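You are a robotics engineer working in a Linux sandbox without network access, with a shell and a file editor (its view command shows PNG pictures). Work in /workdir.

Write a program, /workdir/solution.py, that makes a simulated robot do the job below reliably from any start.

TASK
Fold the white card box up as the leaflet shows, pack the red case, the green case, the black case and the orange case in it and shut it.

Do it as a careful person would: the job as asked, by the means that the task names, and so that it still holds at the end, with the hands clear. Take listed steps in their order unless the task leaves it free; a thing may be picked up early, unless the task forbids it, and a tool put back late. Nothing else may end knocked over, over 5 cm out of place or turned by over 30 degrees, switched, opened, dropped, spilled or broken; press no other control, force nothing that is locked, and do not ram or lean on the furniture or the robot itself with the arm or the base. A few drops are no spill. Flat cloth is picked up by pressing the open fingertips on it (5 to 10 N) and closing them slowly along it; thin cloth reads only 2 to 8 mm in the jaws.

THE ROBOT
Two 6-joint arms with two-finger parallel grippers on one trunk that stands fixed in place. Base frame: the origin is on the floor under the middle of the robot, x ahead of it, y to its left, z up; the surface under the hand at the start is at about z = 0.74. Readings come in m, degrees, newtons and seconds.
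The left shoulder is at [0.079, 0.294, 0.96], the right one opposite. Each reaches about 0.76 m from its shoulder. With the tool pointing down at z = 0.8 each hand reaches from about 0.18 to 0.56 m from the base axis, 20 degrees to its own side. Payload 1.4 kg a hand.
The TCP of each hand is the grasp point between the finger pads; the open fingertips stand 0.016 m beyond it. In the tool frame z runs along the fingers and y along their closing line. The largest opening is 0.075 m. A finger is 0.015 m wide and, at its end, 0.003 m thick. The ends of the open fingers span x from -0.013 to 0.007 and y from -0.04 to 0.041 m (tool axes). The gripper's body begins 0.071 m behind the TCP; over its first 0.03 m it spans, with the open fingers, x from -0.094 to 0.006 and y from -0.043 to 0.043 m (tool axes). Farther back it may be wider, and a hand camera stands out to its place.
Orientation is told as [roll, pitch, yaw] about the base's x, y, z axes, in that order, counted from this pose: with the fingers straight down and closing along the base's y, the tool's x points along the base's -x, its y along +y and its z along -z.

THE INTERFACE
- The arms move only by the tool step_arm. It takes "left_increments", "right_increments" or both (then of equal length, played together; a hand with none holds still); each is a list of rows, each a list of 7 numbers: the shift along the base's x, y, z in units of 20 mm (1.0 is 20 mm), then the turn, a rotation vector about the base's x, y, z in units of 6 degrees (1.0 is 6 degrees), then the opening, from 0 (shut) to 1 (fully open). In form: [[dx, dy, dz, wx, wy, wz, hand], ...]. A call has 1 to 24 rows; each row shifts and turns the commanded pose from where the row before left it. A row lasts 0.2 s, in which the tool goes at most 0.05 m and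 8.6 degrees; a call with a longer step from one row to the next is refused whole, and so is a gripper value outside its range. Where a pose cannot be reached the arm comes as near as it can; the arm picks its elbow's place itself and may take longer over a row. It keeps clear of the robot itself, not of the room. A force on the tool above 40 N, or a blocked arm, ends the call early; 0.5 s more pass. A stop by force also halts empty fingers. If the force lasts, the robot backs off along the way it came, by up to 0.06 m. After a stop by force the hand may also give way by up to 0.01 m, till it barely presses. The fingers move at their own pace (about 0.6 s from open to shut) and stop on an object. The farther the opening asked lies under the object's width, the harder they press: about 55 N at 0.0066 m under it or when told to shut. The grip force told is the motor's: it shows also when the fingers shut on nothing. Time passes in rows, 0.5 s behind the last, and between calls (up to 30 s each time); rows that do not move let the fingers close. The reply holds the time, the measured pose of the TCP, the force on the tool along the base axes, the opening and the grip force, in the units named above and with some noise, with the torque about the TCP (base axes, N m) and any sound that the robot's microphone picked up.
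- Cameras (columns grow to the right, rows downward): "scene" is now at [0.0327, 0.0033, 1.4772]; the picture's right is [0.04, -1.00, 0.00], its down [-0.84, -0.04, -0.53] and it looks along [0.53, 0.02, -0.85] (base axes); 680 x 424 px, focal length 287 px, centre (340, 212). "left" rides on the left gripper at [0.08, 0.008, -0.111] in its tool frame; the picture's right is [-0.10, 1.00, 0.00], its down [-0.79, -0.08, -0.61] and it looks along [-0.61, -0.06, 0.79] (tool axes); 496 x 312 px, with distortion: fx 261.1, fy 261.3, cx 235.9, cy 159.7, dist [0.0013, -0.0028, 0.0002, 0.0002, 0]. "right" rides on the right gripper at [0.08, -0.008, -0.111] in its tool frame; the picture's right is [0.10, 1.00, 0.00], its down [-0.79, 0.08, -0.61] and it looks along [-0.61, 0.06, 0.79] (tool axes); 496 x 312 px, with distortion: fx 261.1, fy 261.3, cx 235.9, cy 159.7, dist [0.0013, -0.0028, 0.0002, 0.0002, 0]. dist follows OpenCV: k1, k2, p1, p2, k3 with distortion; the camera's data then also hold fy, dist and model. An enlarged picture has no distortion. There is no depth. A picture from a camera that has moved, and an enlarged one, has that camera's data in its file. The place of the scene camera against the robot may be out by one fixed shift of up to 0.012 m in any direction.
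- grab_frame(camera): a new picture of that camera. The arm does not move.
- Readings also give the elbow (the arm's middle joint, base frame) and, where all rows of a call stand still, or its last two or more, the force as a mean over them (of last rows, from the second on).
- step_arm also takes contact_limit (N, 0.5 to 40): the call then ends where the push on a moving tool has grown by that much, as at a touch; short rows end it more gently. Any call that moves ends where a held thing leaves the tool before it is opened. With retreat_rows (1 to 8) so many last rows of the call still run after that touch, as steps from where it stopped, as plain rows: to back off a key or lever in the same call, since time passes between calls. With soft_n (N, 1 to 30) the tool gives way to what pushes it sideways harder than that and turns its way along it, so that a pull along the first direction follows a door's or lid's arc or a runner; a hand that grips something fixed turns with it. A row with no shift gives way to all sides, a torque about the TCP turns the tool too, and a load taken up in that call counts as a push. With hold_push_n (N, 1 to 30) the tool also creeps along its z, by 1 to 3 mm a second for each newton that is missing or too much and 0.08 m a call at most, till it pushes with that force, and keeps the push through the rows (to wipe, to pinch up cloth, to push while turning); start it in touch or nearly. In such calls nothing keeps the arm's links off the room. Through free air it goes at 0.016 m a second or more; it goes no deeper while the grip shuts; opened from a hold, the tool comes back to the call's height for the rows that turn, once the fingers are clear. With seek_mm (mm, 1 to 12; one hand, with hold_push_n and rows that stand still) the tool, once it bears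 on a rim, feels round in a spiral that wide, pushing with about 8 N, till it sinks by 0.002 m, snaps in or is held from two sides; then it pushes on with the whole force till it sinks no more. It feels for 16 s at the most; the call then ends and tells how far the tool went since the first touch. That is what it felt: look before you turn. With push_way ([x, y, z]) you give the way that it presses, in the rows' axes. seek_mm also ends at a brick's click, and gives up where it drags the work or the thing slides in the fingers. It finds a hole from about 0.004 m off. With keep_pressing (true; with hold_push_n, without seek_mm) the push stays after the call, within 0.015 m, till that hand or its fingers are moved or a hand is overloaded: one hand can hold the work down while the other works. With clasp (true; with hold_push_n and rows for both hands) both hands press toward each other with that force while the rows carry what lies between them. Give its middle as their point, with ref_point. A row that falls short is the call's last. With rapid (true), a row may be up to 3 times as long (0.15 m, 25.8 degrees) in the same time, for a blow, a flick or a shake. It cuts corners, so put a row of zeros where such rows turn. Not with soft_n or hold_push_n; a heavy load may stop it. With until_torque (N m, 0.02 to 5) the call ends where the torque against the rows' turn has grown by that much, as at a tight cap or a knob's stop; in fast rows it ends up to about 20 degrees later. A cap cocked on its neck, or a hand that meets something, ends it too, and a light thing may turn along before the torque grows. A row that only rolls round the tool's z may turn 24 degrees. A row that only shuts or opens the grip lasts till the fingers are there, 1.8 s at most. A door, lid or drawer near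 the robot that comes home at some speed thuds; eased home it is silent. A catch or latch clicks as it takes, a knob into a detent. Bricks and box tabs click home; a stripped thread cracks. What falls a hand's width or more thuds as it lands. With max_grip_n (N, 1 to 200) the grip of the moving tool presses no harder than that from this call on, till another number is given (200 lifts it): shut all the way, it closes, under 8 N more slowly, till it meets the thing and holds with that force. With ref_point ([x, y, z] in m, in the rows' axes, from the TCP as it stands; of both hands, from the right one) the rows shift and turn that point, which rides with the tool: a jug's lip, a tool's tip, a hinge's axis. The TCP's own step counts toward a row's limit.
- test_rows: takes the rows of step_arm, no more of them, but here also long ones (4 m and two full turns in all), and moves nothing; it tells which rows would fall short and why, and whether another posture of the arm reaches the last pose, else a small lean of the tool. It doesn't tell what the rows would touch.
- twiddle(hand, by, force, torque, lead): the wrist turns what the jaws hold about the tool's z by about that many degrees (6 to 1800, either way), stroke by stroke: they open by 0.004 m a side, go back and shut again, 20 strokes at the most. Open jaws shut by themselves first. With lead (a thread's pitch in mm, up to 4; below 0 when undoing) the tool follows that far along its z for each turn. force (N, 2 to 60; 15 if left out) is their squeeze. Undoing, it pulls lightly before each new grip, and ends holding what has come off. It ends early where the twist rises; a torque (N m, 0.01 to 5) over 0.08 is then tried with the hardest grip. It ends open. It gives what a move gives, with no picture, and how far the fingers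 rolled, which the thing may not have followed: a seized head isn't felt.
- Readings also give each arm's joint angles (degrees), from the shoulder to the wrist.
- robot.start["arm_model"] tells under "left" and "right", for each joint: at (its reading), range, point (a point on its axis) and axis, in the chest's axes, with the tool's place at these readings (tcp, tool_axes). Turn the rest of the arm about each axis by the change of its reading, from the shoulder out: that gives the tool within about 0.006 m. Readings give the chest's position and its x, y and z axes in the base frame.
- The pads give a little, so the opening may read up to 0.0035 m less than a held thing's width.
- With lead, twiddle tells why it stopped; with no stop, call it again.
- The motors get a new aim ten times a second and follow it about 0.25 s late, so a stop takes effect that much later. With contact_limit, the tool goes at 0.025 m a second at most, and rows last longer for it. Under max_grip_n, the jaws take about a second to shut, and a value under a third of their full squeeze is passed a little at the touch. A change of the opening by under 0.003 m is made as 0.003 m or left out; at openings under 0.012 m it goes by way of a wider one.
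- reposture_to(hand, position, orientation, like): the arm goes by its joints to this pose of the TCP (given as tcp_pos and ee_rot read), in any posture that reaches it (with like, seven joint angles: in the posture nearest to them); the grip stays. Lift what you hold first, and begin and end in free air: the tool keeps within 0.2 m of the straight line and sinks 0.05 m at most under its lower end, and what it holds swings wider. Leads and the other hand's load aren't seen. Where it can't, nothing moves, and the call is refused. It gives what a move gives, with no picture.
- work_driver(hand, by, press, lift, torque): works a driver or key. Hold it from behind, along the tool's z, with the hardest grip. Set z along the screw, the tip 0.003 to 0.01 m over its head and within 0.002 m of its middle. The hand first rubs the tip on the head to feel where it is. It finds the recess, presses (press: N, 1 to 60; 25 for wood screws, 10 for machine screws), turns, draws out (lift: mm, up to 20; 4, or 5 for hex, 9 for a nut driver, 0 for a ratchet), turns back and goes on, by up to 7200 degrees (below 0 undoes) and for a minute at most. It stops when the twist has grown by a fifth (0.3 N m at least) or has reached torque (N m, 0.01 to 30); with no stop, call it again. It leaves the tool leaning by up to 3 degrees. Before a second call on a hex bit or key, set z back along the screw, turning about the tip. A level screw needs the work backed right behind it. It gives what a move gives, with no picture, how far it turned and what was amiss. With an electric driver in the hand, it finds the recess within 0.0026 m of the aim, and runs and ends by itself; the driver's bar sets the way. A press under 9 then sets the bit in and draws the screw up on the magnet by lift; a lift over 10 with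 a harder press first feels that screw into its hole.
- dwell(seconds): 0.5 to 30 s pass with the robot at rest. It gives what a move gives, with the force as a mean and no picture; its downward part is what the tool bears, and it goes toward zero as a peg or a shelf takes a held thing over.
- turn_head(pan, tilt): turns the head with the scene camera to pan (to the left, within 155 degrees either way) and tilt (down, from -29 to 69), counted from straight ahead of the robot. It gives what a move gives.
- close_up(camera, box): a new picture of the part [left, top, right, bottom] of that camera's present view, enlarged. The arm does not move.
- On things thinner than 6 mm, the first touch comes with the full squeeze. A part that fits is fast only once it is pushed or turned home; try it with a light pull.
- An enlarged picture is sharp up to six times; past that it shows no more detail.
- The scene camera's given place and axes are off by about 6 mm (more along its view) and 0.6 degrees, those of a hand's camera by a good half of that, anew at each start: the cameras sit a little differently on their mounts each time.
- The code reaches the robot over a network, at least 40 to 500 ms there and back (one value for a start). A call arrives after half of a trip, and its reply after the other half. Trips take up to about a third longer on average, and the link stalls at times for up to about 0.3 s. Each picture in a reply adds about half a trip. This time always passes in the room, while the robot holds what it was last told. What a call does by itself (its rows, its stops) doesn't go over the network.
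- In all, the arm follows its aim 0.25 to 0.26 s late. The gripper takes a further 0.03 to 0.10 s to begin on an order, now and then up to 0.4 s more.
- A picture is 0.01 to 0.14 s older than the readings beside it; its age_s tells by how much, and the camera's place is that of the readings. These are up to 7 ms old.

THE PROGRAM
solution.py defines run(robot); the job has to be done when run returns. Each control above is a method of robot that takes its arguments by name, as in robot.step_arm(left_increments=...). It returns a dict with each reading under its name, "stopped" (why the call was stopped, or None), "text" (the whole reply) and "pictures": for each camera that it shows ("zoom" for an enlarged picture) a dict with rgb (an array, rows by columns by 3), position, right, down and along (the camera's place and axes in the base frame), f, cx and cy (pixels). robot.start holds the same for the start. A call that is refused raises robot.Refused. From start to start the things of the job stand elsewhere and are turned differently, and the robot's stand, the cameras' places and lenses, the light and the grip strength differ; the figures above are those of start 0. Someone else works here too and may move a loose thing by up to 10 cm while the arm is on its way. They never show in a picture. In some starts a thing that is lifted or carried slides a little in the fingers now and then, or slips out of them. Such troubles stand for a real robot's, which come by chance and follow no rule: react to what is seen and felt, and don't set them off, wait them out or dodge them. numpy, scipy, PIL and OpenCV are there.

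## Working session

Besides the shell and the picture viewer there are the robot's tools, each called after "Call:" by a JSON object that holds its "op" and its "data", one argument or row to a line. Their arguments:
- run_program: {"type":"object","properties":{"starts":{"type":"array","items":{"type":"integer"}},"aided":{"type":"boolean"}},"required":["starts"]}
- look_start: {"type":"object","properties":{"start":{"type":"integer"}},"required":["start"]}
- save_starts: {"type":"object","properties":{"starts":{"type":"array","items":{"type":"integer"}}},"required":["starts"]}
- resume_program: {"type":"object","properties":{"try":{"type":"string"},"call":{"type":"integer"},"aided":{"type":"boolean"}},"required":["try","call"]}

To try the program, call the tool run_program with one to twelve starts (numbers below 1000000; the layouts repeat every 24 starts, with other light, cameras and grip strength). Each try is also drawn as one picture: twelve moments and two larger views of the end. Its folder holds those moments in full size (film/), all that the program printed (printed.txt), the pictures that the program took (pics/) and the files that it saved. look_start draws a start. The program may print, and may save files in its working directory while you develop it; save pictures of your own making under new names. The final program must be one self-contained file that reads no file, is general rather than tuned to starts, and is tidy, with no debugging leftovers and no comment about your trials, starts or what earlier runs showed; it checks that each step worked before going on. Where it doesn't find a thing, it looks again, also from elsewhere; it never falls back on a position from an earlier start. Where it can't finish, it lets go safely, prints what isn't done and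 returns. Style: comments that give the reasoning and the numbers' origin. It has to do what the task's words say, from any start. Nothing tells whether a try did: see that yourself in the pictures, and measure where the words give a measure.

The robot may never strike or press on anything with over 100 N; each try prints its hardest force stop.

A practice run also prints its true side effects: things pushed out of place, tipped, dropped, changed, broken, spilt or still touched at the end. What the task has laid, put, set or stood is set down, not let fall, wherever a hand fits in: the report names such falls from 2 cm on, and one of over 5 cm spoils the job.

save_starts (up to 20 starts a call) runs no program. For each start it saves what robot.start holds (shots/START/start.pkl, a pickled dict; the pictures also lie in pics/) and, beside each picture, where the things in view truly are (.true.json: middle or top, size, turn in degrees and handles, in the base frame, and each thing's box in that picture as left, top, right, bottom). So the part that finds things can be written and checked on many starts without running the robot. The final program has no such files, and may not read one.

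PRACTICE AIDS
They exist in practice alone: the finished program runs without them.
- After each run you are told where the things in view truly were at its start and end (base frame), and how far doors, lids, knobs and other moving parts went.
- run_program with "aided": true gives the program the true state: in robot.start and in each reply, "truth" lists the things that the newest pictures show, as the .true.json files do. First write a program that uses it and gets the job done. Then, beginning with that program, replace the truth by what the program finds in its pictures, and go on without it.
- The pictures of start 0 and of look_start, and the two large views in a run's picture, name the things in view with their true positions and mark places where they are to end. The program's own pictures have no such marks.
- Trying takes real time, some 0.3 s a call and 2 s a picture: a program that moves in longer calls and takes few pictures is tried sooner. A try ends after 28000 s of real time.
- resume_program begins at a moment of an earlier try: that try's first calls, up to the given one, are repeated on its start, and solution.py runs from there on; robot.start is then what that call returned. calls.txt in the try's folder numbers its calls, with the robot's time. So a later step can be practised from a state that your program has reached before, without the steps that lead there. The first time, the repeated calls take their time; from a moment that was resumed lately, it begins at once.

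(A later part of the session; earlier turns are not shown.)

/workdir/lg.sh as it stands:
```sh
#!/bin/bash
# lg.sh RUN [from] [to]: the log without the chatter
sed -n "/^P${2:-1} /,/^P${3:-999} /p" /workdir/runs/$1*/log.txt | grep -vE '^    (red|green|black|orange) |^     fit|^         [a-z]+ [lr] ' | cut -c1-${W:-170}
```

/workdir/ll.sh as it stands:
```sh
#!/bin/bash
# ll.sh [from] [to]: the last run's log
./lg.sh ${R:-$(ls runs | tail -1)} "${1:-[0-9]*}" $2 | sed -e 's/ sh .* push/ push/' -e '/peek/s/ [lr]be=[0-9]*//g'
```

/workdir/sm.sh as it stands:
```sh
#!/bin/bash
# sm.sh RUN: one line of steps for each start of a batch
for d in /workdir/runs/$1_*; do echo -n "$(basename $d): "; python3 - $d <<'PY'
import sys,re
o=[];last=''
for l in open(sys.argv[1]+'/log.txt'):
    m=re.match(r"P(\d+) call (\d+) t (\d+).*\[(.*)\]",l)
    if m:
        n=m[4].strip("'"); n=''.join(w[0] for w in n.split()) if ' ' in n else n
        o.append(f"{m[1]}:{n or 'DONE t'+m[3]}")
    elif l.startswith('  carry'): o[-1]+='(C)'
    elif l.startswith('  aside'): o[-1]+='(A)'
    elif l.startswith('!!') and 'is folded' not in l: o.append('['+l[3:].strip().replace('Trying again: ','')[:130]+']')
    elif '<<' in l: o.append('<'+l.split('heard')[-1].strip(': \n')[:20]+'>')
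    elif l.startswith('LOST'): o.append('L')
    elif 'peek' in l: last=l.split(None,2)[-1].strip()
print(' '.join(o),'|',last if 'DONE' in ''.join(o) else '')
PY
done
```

Call:
{"op": "run_program", "data": {
  "starts": [0,1,2,3,4,5],
  "aided": true
}}

```text
start 0: the program ran to its end; ended at 1010 s after 713 calls; force stops 0; side effects: none; picture: runs/093_start0/film.png
truly, at the start (base frame, m): white card box middle [0.471, 0.06, 0.741], turned 78.0 degrees; red case middle [0.391, 0.29, 0.749], turned 112.0 degrees; white card box inside top [0.469, 0.061, 0.743], turned 78.0 degrees; green case middle [0.471, 0.317, 0.749], turned -115.0 degrees; black case middle [0.466, -0.195, 0.749], turned -148.0 degrees; orange case middle [0.369, -0.135, 0.749], turned -36.0 degrees; white card box right lid wing middle [0.33, 0.189, 0.741], turned to 0.0 degrees (shut 90.0, open 0.0); pressure plate middle [0.325, -0.45, 0.744], turned -90.0 degrees; thumb nut middle [0.34, -0.565, 0.747], turned -90.0 degrees; white card box right back ear middle [0.411, 0.183, 0.741], turned to 0.0 degrees (shut 90.0, open 0.0); mould clamp middle [0.46, -0.45, 0.776], turned -90.0 degrees; white card box lid middle [0.313, 0.093, 0.741], turned to -0.0 degrees (shut 90.0, open 0.0); pink mould half middle [0.43, -0.595, 0.748], turned -90.0 degrees; stout brass core middle [0.34, -0.34, 0.751], turned -90.0 degrees; thumb nut middle [0.34, -0.63, 0.747], turned -90.0 degrees; white card box back wall middle [0.389, 0.077, 0.741], turned to -0.0 degrees (shut 90.0, open 0.0)
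truly, at the end (base frame, m): white card box middle [0.307, -0.288, 0.762], turned 0.0 degrees; red case middle [0.391, 0.389, 0.749], turned 135.0 degrees; white card box inside top [0.307, -0.286, 0.763], turned 0.0 degrees; green case middle [0.471, 0.317, 0.749], turned -115.0 degrees; black case middle [0.493, -0.224, 0.749], turned -135.0 degrees; white card box inner wall middle [0.302, -0.356, 0.81], turned to 57.7 degrees (shut 90.0, open 0.0); white card box wall top middle [0.304, -0.376, 0.799], turned to 48.2 degrees (shut 90.0, open 0.0); white card box left front ear middle [0.238, -0.349, 0.783], turned to 85.3 degrees (shut 90.0, open 0.0); white card box front wall middle [0.306, -0.363, 0.779], turned to 50.2 degrees (shut 90.0, open 0.0); white card box right front ear middle [0.371, -0.347, 0.797], turned to 86.3 degrees (shut 90.0, open 0.0); white card box left side middle [0.213, -0.288, 0.773], turned to 73.5 degrees (shut 90.0, open 0.0); stout brass core middle [0.34, -0.34, 0.751], turned -90.0 degrees; pressure plate middle [0.325, -0.45, 0.744], turned -90.0 degrees; white card box right side middle [0.397, -0.287, 0.792], turned to 72.9 degrees (shut 90.0, open 0.0); white card box left back ear middle [0.235, -0.229, 0.782], turned to 87.5 degrees (shut 90.0, open 0.0); white card box right back ear middle [0.373, -0.227, 0.796], turned to 86.1 degrees (shut 90.0, open 0.0)
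truly, parts that move: white card box right lid wing turns from 90 (shut) to 0 (open) degrees: 0 at the start, 0 to 0 on the way, 0 at the end; white card box right back ear turns from 90 (shut) to 0 (open) degrees: 0 at the start, 0 to 172 on the way, 86.1 at the end; white card box lid turns from 90 (shut) to 0 (open) degrees: -0 at the start, -0.6 to 0.3 on the way, -0.6 at the end; white card box back wall turns from 90 (shut) to 0 (open) degrees: -0 at the start, -1.1 to 0.1 on the way, -1.1 at the end; white card box right side turns from 90 (shut) to 0 (open) degrees: 0 at the start, 0 to 133.2 on the way, 72.9 at the end; white card box left back ear turns from 90 (shut) to 0 (open) degrees: 0 at the start, -0.4 to 172 on the way, 87.5 at the end; white card box lid flap turns from 90 (shut) to 0 (open) degrees: 0 at the start, 0 to 0 on the way, 0 at the end; white card box left lid wing turns from 90 (shut) to 0 (open) degrees: 0 at the start, 0 to 0.3 on the way, 0.3 at the end
Trying again: there is no room for the left hand
Trying again: the orange case is not to be seen
Trying again: the orange case is not to be seen
Trying again: the orange case is not to be seen
Trying again: the orange case is not to be seen
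Trying again: the orange case is not to be seen
Trying again: the orange case is not to be seen
Trying again: the orange case is not to be seen
Trying again: the orange case is not to be seen
Trying again: the orange case is not to be seen
Trying again: the orange case is not to be seen
Trying again: the orange case is not to be seen
Trying again: the orange case is not to be seen
Trying again: the orange case is not to be seen
Trying again: the orange case is not to be seen
Giving up: the orange case is not to be seen. Not done: right side, right front ear, wall top, front wall, right wing, left wing, flap, red, green, black, orange, lid.

start 1: the program ran to its end; ended at 1624 s after 856 calls; force stops 0; side effects: none; picture: runs/093_start1/film.png
truly, at the start (base frame, m): white card box middle [0.43, 0.041, 0.741], turned -80.0 degrees; red case middle [0.338, 0.214, 0.749], turned 14.0 degrees; white card box inside top [0.432, 0.041, 0.743], turned -80.0 degrees; green case middle [0.409, 0.305, 0.749], turned -96.0 degrees; black case middle [0.335, -0.193, 0.749], turned -61.0 degrees; orange case middle [0.5, -0.164, 0.749], turned 130.0 degrees; white card box left front ear middle [0.327, 0.132, 0.741], turned to -0.0 degrees (shut 90.0, open 0.0); white card box left side middle [0.411, 0.147, 0.741], turned to 0.0 degrees (shut 90.0, open 0.0); white card box left back ear middle [0.492, 0.162, 0.741], turned to 0.0 degrees (shut 90.0, open 0.0); white card box front wall middle [0.348, 0.026, 0.741], turned to -0.0 degrees (shut 90.0, open 0.0); white card box wall top middle [0.324, 0.021, 0.741], turned to -0.0 degrees (shut 90.0, open 0.0); white card box inner wall middle [0.3, 0.017, 0.741], turned to 0.0 degrees (shut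 90.0, open 0.0); white card box right front ear middle [0.366, -0.081, 0.741], turned to -0.0 degrees (shut 90.0, open 0.0); white card box back wall middle [0.512, 0.056, 0.741], turned to -0.0 degrees (shut 90.0, open 0.0); white card box left lid wing middle [0.574, 0.167, 0.741], turned to 0.0 degrees (shut 90.0, open 0.0); white card box right side middle [0.45, -0.066, 0.741], turned to 0.0 degrees (shut 90.0, open 0.0)
truly, at the end (base frame, m): white card box middle [0.421, 0.004, 0.741], turned -2.0 degrees; red case middle [0.392, 0.034, 0.752], turned -92.0 degrees; white card box inside top [0.421, 0.006, 0.743], turned -2.0 degrees; green case middle [0.453, 0.02, 0.752], turned -100.0 degrees; black case middle [0.388, -0.007, 0.752], turned -2.0 degrees; orange case middle [0.448, -0.019, 0.752], turned 170.0 degrees; pressure plate middle [0.375, -0.45, 0.744], turned -90.0 degrees; stout brass core middle [0.39, -0.34, 0.751], turned -90.0 degrees; slim brass core middle [0.39, -0.28, 0.751], turned -90.0 degrees; thumb nut middle [0.39, -0.565, 0.747], turned -90.0 degrees; yellow mould half middle [0.48, -0.31, 0.748], turned -90.0 degrees; mould clamp middle [0.51, -0.45, 0.776], turned -90.0 degrees; thumb nut middle [0.39, -0.63, 0.747], turned -90.0 degrees; pink mould half middle [0.48, -0.595, 0.748], turned -90.0 degrees; white card box left lid wing middle [0.341, 0.067, 0.829], turned to 91.9 degrees (shut 90.0, open 0.0); brass sprue bush middle [0.57, -0.31, 0.762], turned -90.0 degrees
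truly, parts that move: white card box left front ear turns from 90 (shut) to 0 (open) degrees: -0 at the start, -0.2 to 172 on the way, 89.5 at the end; white card box left side turns from 90 (shut) to 0 (open) degrees: 0 at the start, 0 to 134.2 on the way, 89.8 at the end; white card box left back ear turns from 90 (shut) to 0 (open) degrees: 0 at the start, -0.2 to 172 on the way, 89 at the end; white card box front wall turns from 90 (shut) to 0 (open) degrees: -0 at the start, -0 to 90.9 on the way, 89.4 at the end; white card box wall top turns from 90 (shut) to 0 (open) degrees: -0 at the start, -0 to 97.9 on the way, 94 at the end; white card box inner wall turns from 90 (shut) to 0 (open) degrees: 0 at the start, 0 to 109.1 on the way, 85 at the end; white card box right front ear turns from 90 (shut) to 0 (open) degrees: -0 at the start, -0.2 to 172 on the way, 89.5 at the end; white card box back wall turns from 90 (shut) to 0 (open) degrees: -0 at the start, -0.2 to 90.6 on the way, 51.2 at the end
Trying again: the fingers missed the red case
  return _methods._mean(a, axis=axis, dtype=dtype,
  ret = um.true_divide(
Trying again: the box has been moved
Trying again: the box has been moved
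Trying again: the box has been moved
Giving up: more tries bring no progress. Not done: lid.

start 2: the program ran to its end; ended at 1475 s after 1141 calls; force stops 0; side effects: none; picture: runs/093_start2/film.png
truly, at the start (base frame, m): white card box middle [0.483, -0.074, 0.741], turned 39.0 degrees; red case middle [0.587, 0.096, 0.749], turned -85.0 degrees; white card box inside top [0.482, -0.073, 0.743], turned 39.0 degrees; green case middle [0.735, 0.075, 0.749], turned 168.0 degrees; black case middle [0.44, -0.269, 0.749], turned 146.0 degrees; orange case middle [0.333, -0.302, 0.749], turned -1.0 degrees; white card box left front ear middle [0.453, -0.208, 0.741], turned to -0.0 degrees (shut 90.0, open 0.0); slim brass core middle [0.39, -0.38, 0.751], turned -90.0 degrees; white card box left side middle [0.399, -0.142, 0.741], turned to 0.0 degrees (shut 90.0, open 0.0); stout brass core middle [0.39, -0.44, 0.751], turned -90.0 degrees; yellow mould half middle [0.48, -0.41, 0.748], turned -90.0 degrees; white card box left back ear middle [0.347, -0.077, 0.741], turned to 0.0 degrees (shut 90.0, open 0.0); white card box front wall middle [0.535, -0.139, 0.741], turned to -0.0 degrees (shut 90.0, open 0.0); white card box wall top middle [0.551, -0.158, 0.741], turned to -0.0 degrees (shut 90.0, open 0.0); white card box inner wall middle [0.566, -0.177, 0.741], turned to 0.0 degrees (shut 90.0, open 0.0); bush block middle [0.57, -0.41, 0.75], turned -90.0 degrees
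truly, at the end (base frame, m): white card box middle [0.44, 0.051, 0.742], turned 1.0 degrees; red case middle [0.472, 0.072, 0.752], turned -180.0 degrees; white card box inside top [0.44, 0.053, 0.743], turned 1.0 degrees; green case middle [0.472, 0.044, 0.762], turned 96.0 degrees; black case middle [0.44, -0.269, 0.749], turned 146.0 degrees; orange case middle [0.333, -0.302, 0.749], turned -1.0 degrees; slim brass core middle [0.39, -0.38, 0.751], turned -90.0 degrees; stout brass core middle [0.39, -0.44, 0.751], turned -90.0 degrees; pressure plate middle [0.375, -0.55, 0.744], turned -90.0 degrees; white card box left lid wing middle [0.356, 0.214, 0.757], turned to 91.4 degrees (shut 90.0, open 0.0); white card box lid flap middle [0.437, 0.281, 0.754], turned to 46.0 degrees (shut 90.0, open 0.0); yellow mould half middle [0.48, -0.41, 0.748], turned -90.0 degrees; white card box lid middle [0.438, 0.212, 0.742], turned to 0.1 degrees (shut 90.0, open 0.0); mould clamp middle [0.51, -0.55, 0.776], turned -90.0 degrees; brass sprue bush middle [0.57, -0.41, 0.762], turned -90.0 degrees; thumb nut middle [0.39, -0.665, 0.747], turned -90.0 degrees
truly, parts that move: white card box left front ear turns from 90 (shut) to 0 (open) degrees: -0 at the start, -0.3 to 172 on the way, 89.5 at the end; white card box left side turns from 90 (shut) to 0 (open) degrees: 0 at the start, 0 to 134.3 on the way, 88.5 at the end; white card box left back ear turns from 90 (shut) to 0 (open) degrees: 0 at the start, -0.3 to 172 on the way, 88.5 at the end; white card box front wall turns from 90 (shut) to 0 (open) degrees: -0 at the start, -0 to 91.4 on the way, 89.4 at the end; white card box wall top turns from 90 (shut) to 0 (open) degrees: -0 at the start, -0 to 97.1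 on the way, 79.5 at the end; white card box inner wall turns from 90 (shut) to 0 (open) degrees: 0 at the start, 0 to 109.7 on the way, 99.4 at the end; white card box lid flap turns from 90 (shut) to 0 (open) degrees: 0 at the start, 0 to 89.2 on the way, 46 at the end; white card box right lid wing turns from 90 (shut) to 0 (open) degrees: 0 at the start, 0 to 172 on the way, 91.7 at the end
Trying again: the inner wall doesn't go down
Trying again: the green case is not to be seen
Trying again: the green case is not to be seen
Trying again: the green case is not to be seen
Trying again: the green case is not to be seen
Trying again: the green case is not to be seen
Trying again: the green case is not to be seen
Trying again: the green case is not to be seen
Trying again: the green case is not to be seen
Trying again: the green case is not to be seen
Trying again: the green case is not to be seen
Trying again: the green case is not to be seen
Trying again: the green case is not to be seen
Trying again: the green case is not to be seen
Trying again: the green case is not to be seen
Giving up: the green case is not to be seen. Not done: green, black, orange, lid.

start 3: the program ran to its end; ended at 1604 s after 916 calls; force stops 0; side effects: none; picture: runs/093_start3/film.png
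truly, at the start (base frame, m): white card box middle [0.461, -0.013, 0.741], turned -110.0 degrees; red case middle [0.374, 0.185, 0.749], turned 82.0 degrees; white card box inside top [0.463, -0.014, 0.743], turned -110.0 degrees; green case middle [0.584, 0.141, 0.749], turned 146.0 degrees; black case middle [0.373, -0.266, 0.749], turned -115.0 degrees; orange case middle [0.32, -0.186, 0.749], turned 106.0 degrees; white card box inner wall middle [0.336, 0.032, 0.741], turned to 0.0 degrees (shut 90.0, open 0.0); white card box wall top middle [0.359, 0.024, 0.741], turned to -0.0 degrees (shut 90.0, open 0.0); white card box front wall middle [0.383, 0.015, 0.741], turned to -0.0 degrees (shut 90.0, open 0.0); white card box left front ear middle [0.417, 0.117, 0.741], turned to -0.0 degrees (shut 90.0, open 0.0); white card box right front ear middle [0.344, -0.086, 0.741], turned to -0.0 degrees (shut 90.0, open 0.0); white card box left side middle [0.498, 0.089, 0.741], turned to 0.0 degrees (shut 90.0, open 0.0); white card box right side middle [0.424, -0.115, 0.741], turned to 0.0 degrees (shut 90.0, open 0.0); white card box right back ear middle [0.502, -0.143, 0.741], turned to 0.0 degrees (shut 90.0, open 0.0); white card box back wall middle [0.539, -0.041, 0.741], turned to -0.0 degrees (shut 90.0, open 0.0); white card box left back ear middle [0.575, 0.06, 0.741], turned to 0.0 degrees (shut 90.0, open 0.0)
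truly, at the end (base frame, m): white card box middle [0.376, -0.017, 0.741], turned 0.0 degrees; red case middle [0.349, 0.012, 0.752], turned 0.0 degrees; white card box inside top [0.376, -0.016, 0.743], turned 0.0 degrees; green case middle [0.41, -0.004, 0.752], turned -10.0 degrees; black case middle [0.345, -0.035, 0.752], turned -90.0 degrees; orange case middle [0.407, -0.042, 0.752], turned 81.0 degrees; slim brass core middle [0.34, -0.38, 0.751], turned -90.0 degrees; stout brass core middle [0.34, -0.44, 0.751], turned -90.0 degrees; yellow mould half middle [0.43, -0.41, 0.748], turned -90.0 degrees; pressure plate middle [0.325, -0.55, 0.744], turned -90.0 degrees; brass sprue bush middle [0.52, -0.41, 0.762], turned -90.0 degrees; mould clamp middle [0.46, -0.55, 0.776], turned -90.0 degrees; bush block middle [0.52, -0.41, 0.75], turned -90.0 degrees; thumb nut middle [0.34, -0.665, 0.747], turned -90.0 degrees; white card box lid middle [0.376, 0.06, 0.829], turned to 53.3 degrees (shut 90.0, open 0.0); white card box left lid wing middle [0.294, 0.044, 0.829], turned to 89.8 degrees (shut 90.0, open 0.0)
truly, parts that move: white card box inner wall turns from 90 (shut) to 0 (open) degrees: 0 at the start, 0 to 110 on the way, 84.8 at the end; white card box wall top turns from 90 (shut) to 0 (open) degrees: -0 at the start, -0 to 97.9 on the way, 94.2 at the end; white card box front wall turns from 90 (shut) to 0 (open) degrees: -0 at the start, -0 to 90.9 on the way, 89.3 at the end; white card box left front ear turns from 90 (shut) to 0 (open) degrees: -0 at the start, -1 to 172 on the way, 89.5 at the end; white card box right front ear turns from 90 (shut) to 0 (open) degrees: -0 at the start, -0.4 to 172 on the way, 89.5 at the end; white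 card box left side turns from 90 (shut) to 0 (open) degrees: 0 at the start, 0 to 134.7 on the way, 89.8 at the end; white card box right side turns from 90 (shut) to 0 (open) degrees: 0 at the start, 0 to 134.3 on the way, 91.3 at the end; white card box right back ear turns from 90 (shut) to 0 (open) degrees: 0 at the start, -0.4 to 172 on the way, 90 at the end
Trying again: the fingers missed the red case
Giving up: more tries bring no progress. Not done: lid.

start 4: the program ran to its end; ended at 1212 s after 698 calls; force stops 0; side effects: none; picture: runs/093_start4/film.png
truly, at the start (base frame, m): white card box middle [0.44, -0.077, 0.741], turned -63.0 degrees; red case middle [0.349, 0.073, 0.749], turned -159.0 degrees; white card box inside top [0.442, -0.077, 0.743], turned -63.0 degrees; green case middle [0.417, 0.125, 0.749], turned 104.0 degrees; black case middle [0.444, -0.27, 0.749], turned 17.0 degrees; orange case middle [0.523, -0.335, 0.749], turned -118.0 degrees; white card box left side middle [0.391, 0.019, 0.741], turned to 0.0 degrees (shut 90.0, open 0.0); white card box left front ear middle [0.315, -0.02, 0.741], turned to -0.0 degrees (shut 90.0, open 0.0); white card box right front ear middle [0.414, -0.212, 0.741], turned to -0.0 degrees (shut 90.0, open 0.0); white card box left back ear middle [0.465, 0.056, 0.741], turned to 0.0 degrees (shut 90.0, open 0.0); white card box inner wall middle [0.322, -0.138, 0.741], turned to 0.0 degrees (shut 90.0, open 0.0); white card box wall top middle [0.344, -0.126, 0.741], turned to -0.0 degrees (shut 90.0, open 0.0); white card box front wall middle [0.366, -0.115, 0.741], turned to -0.0 degrees (shut 90.0, open 0.0); white card box right side middle [0.49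, -0.174, 0.741], turned to 0.0 degrees (shut 90.0, open 0.0); slim brass core middle [0.39, -0.38, 0.751], turned -90.0 degrees; white card box left lid wing middle [0.542, 0.084, 0.741], turned to 0.0 degrees (shut 90.0, open 0.0)
truly, at the end (base frame, m): white card box middle [0.42, 0.024, 0.741], turned 0.0 degrees; white card box inside top [0.42, 0.026, 0.743], turned 0.0 degrees; green case middle [0.449, 0.051, 0.752], turned 1.0 degrees; slim brass core middle [0.39, -0.38, 0.751], turned -90.0 degrees; stout brass core middle [0.39, -0.44, 0.751], turned -90.0 degrees; pressure plate middle [0.375, -0.55, 0.744], turned -90.0 degrees; yellow mould half middle [0.48, -0.41, 0.748], turned -90.0 degrees; mould clamp middle [0.51, -0.55, 0.776], turned -90.0 degrees; brass sprue bush middle [0.57, -0.41, 0.762], turned -90.0 degrees; thumb nut middle [0.39, -0.665, 0.747], turned -90.0 degrees; bush block middle [0.57, -0.41, 0.75], turned -90.0 degrees; white card box back wall middle [0.419, 0.087, 0.763], turned to 87.3 degrees (shut 90.0, open 0.0); thumb nut middle [0.39, -0.73, 0.747], turned -90.0 degrees; pink mould half middle [0.48, -0.695, 0.748], turned -90.0 degrees; white card box left lid wing middle [0.338, 0.029, 0.765], turned to 90.6 degrees (shut 90.0, open 0.0); white card box left side middle [0.333, 0.023, 0.763], turned to 89.8 degrees (shut 90.0, open 0.0)
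truly, parts that move: white card box left side turns from 90 (shut) to 0 (open) degrees: 0 at the start, 0 to 131.1 on the way, 89.8 at the end; white card box left front ear turns from 90 (shut) to 0 (open) degrees: -0 at the start, -0 to 172 on the way, 89.5 at the end; white card box right front ear turns from 90 (shut) to 0 (open) degrees: -0 at the start, -0.1 to 172 on the way, 89.5 at the end; white card box left back ear turns from 90 (shut) to 0 (open) degrees: 0 at the start, 0 to 172 on the way, 89.3 at the end; white card box inner wall turns from 90 (shut) to 0 (open) degrees: 0 at the start, 0 to 108.9 on the way, 85.4 at the end; white card box wall top turns from 90 (shut) to 0 (open) degrees: -0 at the start, -0 to 98 on the way, 93.8 at the end; white card box front wall turns from 90 (shut) to 0 (open) degrees: -0 at the start, -0 to 90.9 on the way, 89.3 at the end; white card box right side turns from 90 (shut) to 0 (open) degrees: 0 at the start, 0 to 133.5 on the way, 89.7 at the end
The box is folded, packed and shut.

start 5: the program ran to its end; ended at 630 s after 524 calls; force stops 0; side effects: none; picture: runs/093_start5/film.png
truly, at the start (base frame, m): white card box middle [0.405, 0.007, 0.741], turned -101.0 degrees; red case middle [0.381, 0.198, 0.749], turned -165.0 degrees; white card box inside top [0.407, 0.006, 0.743], turned -101.0 degrees; green case middle [0.512, 0.246, 0.749], turned -146.0 degrees; black case middle [0.454, -0.258, 0.749], turned -124.0 degrees; orange case middle [0.418, -0.162, 0.749], turned 21.0 degrees; white card box left front ear middle [0.341, 0.128, 0.741], turned to -0.0 degrees (shut 90.0, open 0.0); white card box right side middle [0.385, -0.1, 0.741], turned to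 0.0 degrees (shut 90.0, open 0.0); white card box left side middle [0.425, 0.113, 0.741], turned to 0.0 degrees (shut 90.0, open 0.0); white card box right front ear middle [0.302, -0.084, 0.741], turned to -0.0 degrees (shut 90.0, open 0.0); white card box right back ear middle [0.467, -0.115, 0.741], turned to 0.0 degrees (shut 90.0, open 0.0); slim brass core middle [0.34, -0.33, 0.751], turned -90.0 degrees; white card box front wall middle [0.323, 0.022, 0.741], turned to -0.0 degrees (shut 90.0, open 0.0); white card box wall top middle [0.299, 0.026, 0.741], turned to -0.0 degrees (shut 90.0, open 0.0); white card box inner wall middle [0.275, 0.031, 0.741], turned to 0.0 degrees (shut 90.0, open 0.0); white card box left back ear middle [0.506, 0.098, 0.741], turned to 0.0 degrees (shut 90.0, open 0.0)
truly, at the end (base frame, m): white card box middle [0.406, 0.007, 0.742], turned -101.0 degrees; red case middle [0.418, 0.161, 0.759], turned -161.0 degrees; white card box inside top [0.408, 0.007, 0.743], turned -101.0 degrees; green case middle [0.512, 0.246, 0.749], turned -146.0 degrees; black case middle [0.454, -0.258, 0.749], turned -124.0 degrees; orange case middle [0.37, -0.24, 0.749], turned 90.0 degrees; stout brass core middle [0.34, -0.39, 0.751], turned -90.0 degrees; slim brass core middle [0.34, -0.33, 0.751], turned -90.0 degrees; pressure plate middle [0.325, -0.5, 0.744], turned -90.0 degrees; yellow mould half middle [0.43, -0.36, 0.748], turned -90.0 degrees; mould clamp middle [0.46, -0.5, 0.776], turned -90.0 degrees; thumb nut middle [0.34, -0.615, 0.747], turned -90.0 degrees; brass sprue bush middle [0.52, -0.36, 0.762], turned -90.0 degrees; bush block middle [0.52, -0.36, 0.75], turned -90.0 degrees; thumb nut middle [0.34, -0.68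, 0.747], turned -90.0 degrees; pink mould half middle [0.43, -0.645, 0.748], turned -90.0 degrees
truly, parts that move: white card box left front ear turns from 90 (shut) to 0 (open) degrees: -0 at the start, -0.7 to 172 on the way, 89 at the end; white card box right side turns from 90 (shut) to 0 (open) degrees: 0 at the start, 0 to 133.1 on the way, 69.5 at the end; white card box left side turns from 90 (shut) to 0 (open) degrees: 0 at the start, 0 to 134.6 on the way, 68.8 at the end; white card box right front ear turns from 90 (shut) to 0 (open) degrees: -0 at the start, -0 to 172 on the way, 87.1 at the end; white card box right back ear turns from 90 (shut) to 0 (open) degrees: 0 at the start, 0 to 172 on the way, 89.5 at the end; white card box front wall turns from 90 (shut) to 0 (open) degrees: -0 at the start, -0 to -0 on the way, 0 at the end; white card box wall top turns from 90 (shut) to 0 (open) degrees: -0 at the start, -0 to -0 on the way, -0 at the end; white card box inner wall turns from 90 (shut) to 0 (open) degrees: 0 at the start, 0 to 0 on the way, -0 at the end
Trying again: the fingers missed the red case
Trying again: the red case is not to be seen
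Trying again: the red case is not to be seen
Trying again: the red case is not to be seen
Trying again: the red case is not to be seen
Trying again: the red case is not to be seen
Trying again: the red case is not to be seen
Trying again: the red case is not to be seen
Trying again: the red case is not to be seen
Trying again: the red case is not to be seen
Trying again: the red case is not to be seen
Trying again: the red case is not to be seen
Trying again: the red case is not to be seen
Trying again: the red case is not to be seen
Trying again: the red case is not to be seen
Giving up: the red case is not to be seen. Not done: wall top, front wall, right wing, left wing, flap, red, green, black, orange, lid.
```

```bash
cd /workdir && ./sm.sh 093
```

```text
093_start0: 1:ls 2:rs(A) 3:rs(C) 4:rs 5:lfe 6:rfe 7:lbe 8:lbe 9:lbe 10:lbe 11:lbe 12:rbe 13:rbe 14:wt(A) 15:wt(A) 16:wt(C) 17:wt 18:fw [there is no room for the left hand] <thud> [the orange case is not to be seen] [the orange case is not to be seen] [the orange case is not to be seen] [the orange case is not to be seen] [the orange case is not to be seen] [the orange case is not to be seen] [the orange case is not to be seen] [the orange case is not to be seen] [the orange case is not to be seen] [the orange case is not to be seen] [the orange case is not to be seen] [the orange case is not to be seen] [the orange case is not to be seen] [the orange case is not to be seen] [Giving up: the orange case is not to be seen. Not done: right side, right front ear, wall top, front wall, right wing, left wing, ] | 
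093_start1: 1:ls 2:rs(A) 3:rs(C) 4:rs 5:lfe 6:rfe 7:lbe 8:rbe 9:wt(A) [the fingers missed the red case] 10:wt(A) 11:wt(A) 12:wt(C) 13:wt 14:fw <click, click> 15:rw 16:lw 17:flap 18:red 19:green 20:black 21:orange 22:lid 23:lid [the box has been moved] 24:lid [the box has been moved] 25:lid [the box has been moved] 26:lid 27:lid(C) 28:lid 29:lid [Giving up: more tries bring no progress. Not done: lid.] | 
093_start2: 1:ls 2:ls 3:ls 4:rs(A) 5:rs(C) 6:rs 7:lfe 8:rfe 9:lbe 10:rbe 11:wt(C) 12:wt 13:fw [the inner wall doesn't go down] 14:fw 15:rw 16:lw(C) 17:lw 18:lw 19:flap 20:red 21:green 22:green 23:green 24:green 25:green 26:green [the green case is not to be seen] [the green case is not to be seen] [the green case is not to be seen] [the green case is not to be seen] [the green case is not to be seen] [the green case is not to be seen] [the green case is not to be seen] [the green case is not to be seen] [the green case is not to be seen] [the green case is not to be seen] [the green case is not to be seen] [the green case is not to be seen] [the green case is not to be seen] [the green case is not to be seen] [Giving up: the green case is not to be seen. Not done: green, black, orange, lid.] | 
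093_start3: 1:ls 2:rs(A) 3:rs(C) 4:rs 5:lfe 6:rfe 7:lbe 8:rbe 9:wt(A) [the fingers missed the red case] 10:wt(A) 11:wt(C) 12:wt 13:fw <click, click> 14:rw 15:lw 16:lw 17:flap 18:red 19:green 20:black 21:orange 22:lid 23:lid 24:lid 25:lid 26:lid 27:lid 28:lid [Giving up: more tries bring no progress. Not done: lid.] | 
093_start4: 1:ls(A) 2:ls 3:ls 4:rs(A) 5:rs(C) 6:rs 7:lfe 8:rfe 9:lbe 10:rbe 11:wt(C) 12:wt 13:fw <click, click> 14:rw 15:lw 16:flap 17:red 18:green 19:black 20:orange 21:lid 22:DONE t1211 | fw=89 wt=94 iw=85 bw=87 lid=96 flap=83 ls=90 lbe=89 lw=91 rbe=89
093_start5: 1:ls 2:rs 3:lfe 4:rfe 5:lbe 6:rbe(A) 7:rbe 8:wt(A) [the fingers missed the red case] [the red case is not to be seen] [the red case is not to be seen] [the red case is not to be seen] [the red case is not to be seen] [the red case is not to be seen] [the red case is not to be seen] [the red case is not to be seen] [the red case is not to be seen] [the red case is not to be seen] [the red case is not to be seen] [the red case is not to be seen] [the red case is not to be seen] [the red case is not to be seen] [the red case is not to be seen] [Giving up: the red case is not to be seen. Not done: wall top, front wall, right wing, left wing, flap, red, green, black, orange,] | 
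```

View /workdir/runs/093_start4/film.png

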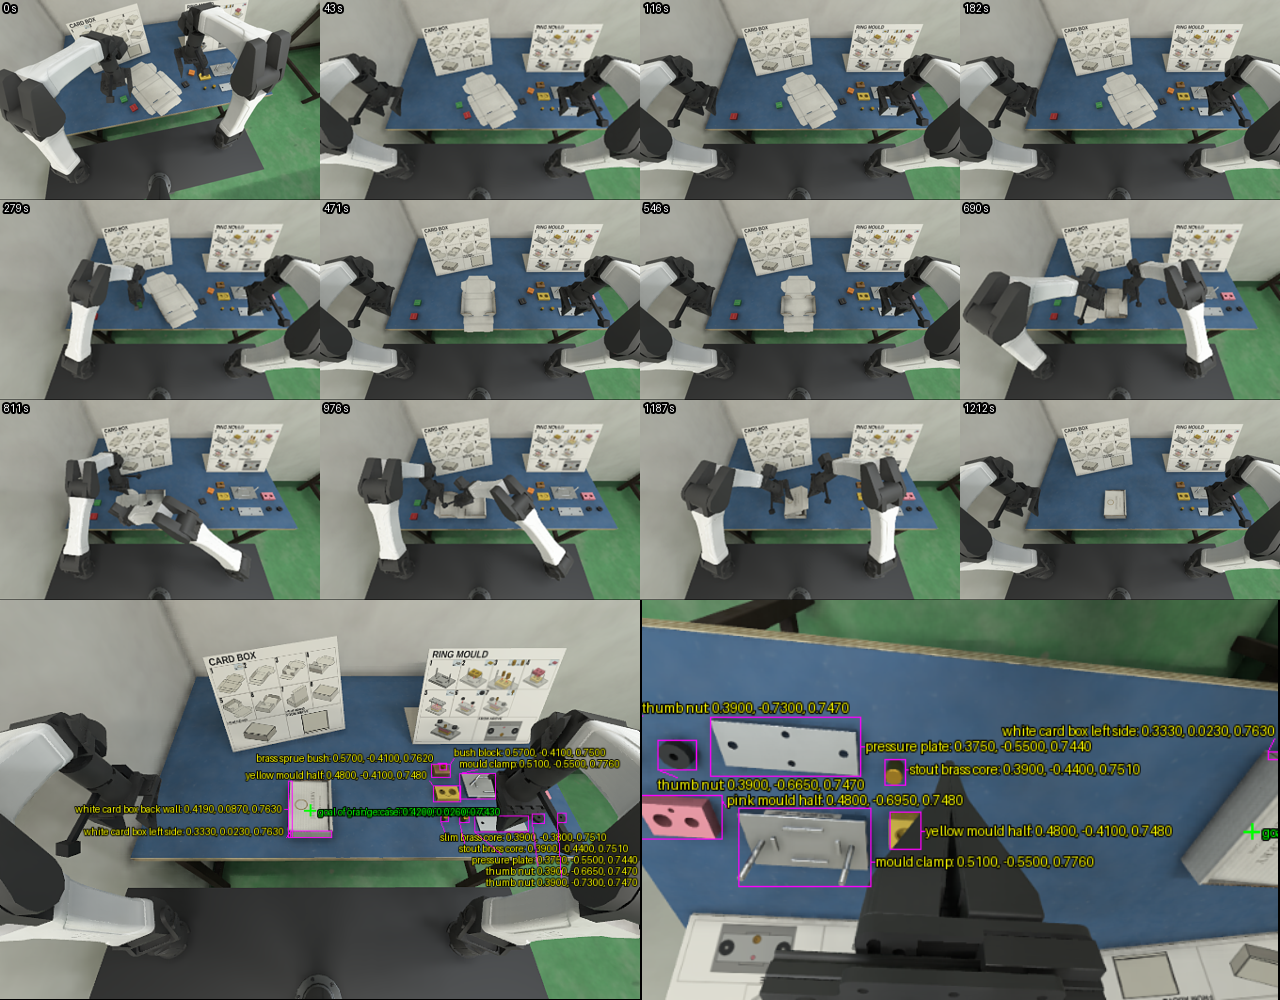

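```bash
cd /workdir && R=093_start5 ./ll.sh 8 9 | cut -c1-220 | head -8; R=093_start1 ./ll.sh 9 11 | cut -c1-220;  R=093_start3 ./ll.sh 9 11 | cut -c1-220; grep -n "P8 " runs/093_start5/log.txt; head -3 runs/093_start5/calls.txt | cut -c1-300
```

```text
P8 call 256 t 374 cpu 19: ['wall top'] 0
  plan 0.0219 right {'flip': -1, 'lean': 24}
  aside red left [0.39 0.39 0.75]
    fit red (0.3810, 0.1982, 14.6) 0.1
   seen red (0.3815, 0.1991, 15.4) (0.3810, 0.1982, 14.6)
!! Trying again: the fingers missed the red case
 s10 (0.4049, 0.0084, -10.5) [-1.1  1.4  0.5] [0.03 0.  ] ls=69 lfe=92/89 lbe=89 rs=70 rfe=91 rbe=89
    fit red (0.4231, 0.1642, 59.2) 0.52
P9 call 274 t 507 cpu 20: ['wall top'] 0
  plan 0.0219 right {'flip': -1, 'lean': 24}
  aside red left [0.34 0.39 0.75]
    fit red (0.3381, 0.2145, 13.8) 0.1
   seen red (0.3389, 0.2152, 14.5) (0.3381, 0.2145, 13.8)
!! Trying again: the fingers missed the red case
 s11 (0.4142, 0.0034, 0.6) [-1.8  0.4 -0.4] [0.09 0.03] ls=69 lfe=94 lbe=91 rs=71 rfe=94 rbe=90
    fit red (0.3295, 0.1279, 13.8) 0.07
P10 call 293 t 540 cpu 23: ['wall top'] 0
  plan 0.0219 right {'flip': -1, 'lean': 24}
  aside red left [0.33 0.39 0.75]
    fit red (0.3276, 0.1257, 13.1) 0.09
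   seen red (0.3295, 0.1279, 13.8) (0.3276, 0.1257, 13.1)
 s12 (0.4143, 0.0035, 0.6) [-1.7  0.5 -0.4] [0.09 0.04] ls=70 lfe=94 lbe=91 rs=71 rfe=94 rbe=91
    fit red (0.3266, 0.3867, 45.6) 0.08
P11 call 315 t 581 cpu 25: ['wall top'] 0
P9 call 269 t 452 cpu 19: ['wall top'] 0
  plan 0.0212 right {'flip': -1, 'lean': 24}
  aside red left [0.37 0.39 0.75]
    fit red (0.3734, 0.1863, 82.1) 0.11
   seen red (0.3759, 0.1864, 82.3) (0.3734, 0.1863, 82.1)
!! Trying again: the fingers missed the red case
 s11 (0.4135, 0.0063, 0.8) [-0.6  0.6 -0. ] [0.1 0. ] ls=70 lfe=93/89 lbe=87 rs=69 rfe=93 rbe=91
    fit red (0.3127, 0.2088, 81.9) 0.09
P10 call 287 t 489 cpu 22: ['wall top'] 0
  plan 0.0211 right {'flip': -1, 'lean': 24}
  aside red left [0.31 0.39 0.75]
    fit red (0.3097, 0.2092, 81.8) 0.11
   seen red (0.3127, 0.2088, 81.9) (0.3097, 0.2092, 81.8)
 s12 (0.4136, 0.0064, 0.9) [-0.5  0.7  0.1] [0.11 0.  ] ls=70 lfe=93/89 lbe=88 rs=69 rfe=92 rbe=91
    fit red (0.3149, 0.3897, 0.1) 0.08
P11 call 305 t 523 cpu 25: ['wall top'] 0
152:P8 call 256 t 374 cpu 19: ['wall top'] 0
1 0.1 s test_rows
2 3.4 s step_arm
3 4.5 s turn_head
```

```bash
cd /workdir && R=093_start3 ./ll.sh 22 24 | cut -c1-200 | grep -v "fit "; echo; R=093_start4 ./ll.sh 21 22 | cut -c1-200 | grep -v "fit "
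```

```text
P22 call 680 t 1184 cpu 48: ['lid'] 0
  plan 0.0275 left {'flip': 1, 'lean': 12}
  check 0.0
     bw l [168.   9.] miss [ 0.  1. -3.] push [0. 0.] gap 2.6
        peek 14 fw=91 wt=90 iw=89 flap=40 ls=89 lfe=91 lw=92 rs=89 rw=93
     bw l [ 71. 154.] miss [ 1. -1.  1.] push [-1.2  0.6] gap 2.6
        peek 15 fw=91 wt=92 iw=87 lid=12 flap=39 ls=90 lfe=91 lw=92 rs=90 rw=93
     bw l [18. 95.] miss [-2.  0. -3.] push [-2.2  0. ] gap 0.0
        peek 16 fw=91 wt=93 iw=86 bw=76 lid=8 flap=44 lfe=91 lw=92 rw=93
     bw l [17. 41.] miss [-1.  2. -3.] push [-1.3 -3. ] gap 74.9
        peek 17 fw=91 wt=93 iw=86 bw=91 lid=52 flap=44 lfe=90 rw=93
     bw l [ 5. 32.] miss [ 3.  5. -4.] push [-1. -3.] gap 65.8
        peek 18 fw=89 wt=93 iw=86 bw=91 lid=67 flap=44 lw=92 rw=93
     bw l [ 3. 32.] miss [ 1.  5. -4.] push [-5.3 -3. ] gap 66.3
        peek 19 fw=89 wt=93 iw=86 bw=85 lid=77 flap=80 lfe=90 rw=93
     fw r [-13.  66.] miss [-1. -1. 12.] push [-4.8 -1.8] gap 0.0
     bw l [ 2. 26.] miss [1. 5. 1.] push [-5.5 -5. ] gap 66.3
        peek 20 fw=89 wt=93 iw=86 bw=85 lid=78 flap=80 lfe=90 rw=93
     bw l [ 3. 18.] miss [ 1.  4. -4.] push [-1. -5.] gap 66.0
        peek 21 fw=89 wt=93 iw=86 bw=86 lid=85 flap=46 lfe=90 rw=92
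     bw l [ 0. 11.] miss [-1.  4.  0.] push [-1. -8.] gap 66.3
        peek 22 fw=89 wt=93 iw=86 bw=89 lid=88 flap=25 lfe=90 rw=92
 s24 (0.3782, 0.0134, 88.8) [ 1.2  0.4 -0.2] [0.41 0.23] fw=90 wt=90 iw=90 bw=51 lid=52 flap=76 ls=90 lfe=90 lbe=88 lw=96/92 rs=90 rfe=90 rbe=91 rw=93
P23 call 725 t 1269 cpu 52: ['lid'] 1
  plan 0.0321 left {'flip': 1, 'lean': 0}
  check 0.47
     bw l [ 12. 101.] miss [-8. -0.  3.] push [-2.2  0. ] gap 0.5
        peek 23 fw=90 wt=94 iw=86 bw=54 lid=51 flap=38 ls=90 lfe=90 lw=92 rw=92
     bw l [24. 54.] miss [ 6.  1. 10.] push [-1.3 -3. ] gap 74.9
        peek 24 fw=90 wt=95 iw=85 bw=74 lid=60 flap=38 lfe=90 rw=87
     bw l [ 4. 30.] miss [ 2.  0. -6.] push [-1. -3.] gap 66.0
        peek 25 fw=89 wt=94 iw=85 bw=85 lid=76 flap=38 lw=92 rw=92
     bw l [ 4. 29.] miss [ 2.  1. -7.] push [-8.8 -3. ] gap 66.6
        peek 26 fw=89 wt=94 iw=85 bw=85 lid=77 flap=81 lfe=90 rw=92
     fw r [-12.  63.] miss [-1. -2.  9.] push [-6.1 -2.9] gap 0.0
     bw l [ 3. 27.] miss [1. 1. 2.] push [-9. -5.] gap 66.8
        peek 27 fw=89 wt=94 iw=85 bw=85 lid=78 flap=82 lfe=90 rw=92
     bw l [ 3. 18.] miss [ 1.  0. -4.] push [-1. -5.] gap 66.3
        peek 28 fw=89 wt=94 iw=85 bw=86 lid=86 flap=45 lfe=90 rw=92
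     bw l [ 1. 12.] miss [-1.  1.  1.] push [-1. -8.] gap 66.8
        peek 29 fw=89 wt=94 iw=85 bw=89 lid=88 flap=25 lw=91 rw=92
 s25 (0.3781, 0.0057, 89.0) [ 1.1 -0.3 -0. ] [0.35 0.23] fw=90 wt=90 iw=90 bw=53 lid=50 flap=90 ls=90 lfe=90 lbe=87 lw=95/91 rs=90 rfe=90 rbe=91 rw=91
P24 call 770 t 1343 cpu 55: ['lid'] 2

P21 call 652 t 1126 cpu 44: ['lid'] 0
  plan 0.029 left {'flip': 1, 'lean': 12}
  check 0.01
     bw l [169.  11.] miss [ 2.  1. -0.] push [0. 0.] gap 2.3
        peek 16 fw=91 wt=91 iw=88 lid=1 flap=38 ls=89 lfe=91 lw=92 rs=89 rw=92
     bw l [ 70. 153.] miss [-0.  1.  0.] push [-1.2  0.6] gap 2.3
        peek 17 fw=91 wt=94 iw=86 lid=12 flap=39 ls=90 lfe=91 lw=92 rs=90 rw=92
     bw l [19. 97.] miss [-1.  4. -1.] push [-2.2  0. ] gap 0.0
        peek 18 fw=91 wt=94 iw=85 bw=76 lid=9 flap=43 ls=90 lfe=91 lw=92 rw=92
     bw l [19. 43.] miss [ 1.  7. -1.] push [-1.3 -3. ] gap 75.0
        peek 19 fw=91 wt=94 iw=85 bw=91 lid=48 flap=43 lw=92 rw=92
     bw l [ 6. 33.] miss [ 4.  8. -2.] push [-1. -3.] gap 66.6
        peek 20 fw=89 wt=94 iw=85 bw=91 lid=62 flap=43 lw=92 rw=92
     bw l [ 2. 33.] miss [ 0.  9. -3.] push [-6.3 -3. ] gap 67.0
        peek 21 fw=89 wt=94 iw=85 bw=87 lid=70 flap=97 lw=92 rw=92
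     fw r [-14.  47.] miss [-2.  0. -6.] push [-5.  -2.6] gap 0.0
     bw l [ 1. 22.] miss [-1.  8. -3.] push [-6.3 -5. ] gap 66.8
        peek 22 fw=89 wt=94 iw=85 bw=88 lid=77 flap=102 lw=92 rw=92
     bw l [ 2. 19.] miss [ 1.  9. -3.] push [-1. -5.] gap 66.8
        peek 23 fw=89 wt=94 iw=85 bw=86 lid=82 flap=92 lw=92 rw=92
     bw l [5. 4.] miss [ 3. 11. -8.] push [-1. -8.] gap 66.8
        peek 24 fw=89 wt=94 iw=85 bw=87 lid=96 flap=83 ls=90 lw=91
 s23 (0.4201, 0.0235, 90.4) [ 0.4 -0.8  0. ] [0. 0.] fw=90 wt=90 iw=90 bw=88 lid=93 flap=82 ls=90 lfe=90 lbe=91 lw=94 rs=90 rfe=90 rbe=91 rw=95
P22 call 698 t 1211 cpu 48: [] 
```

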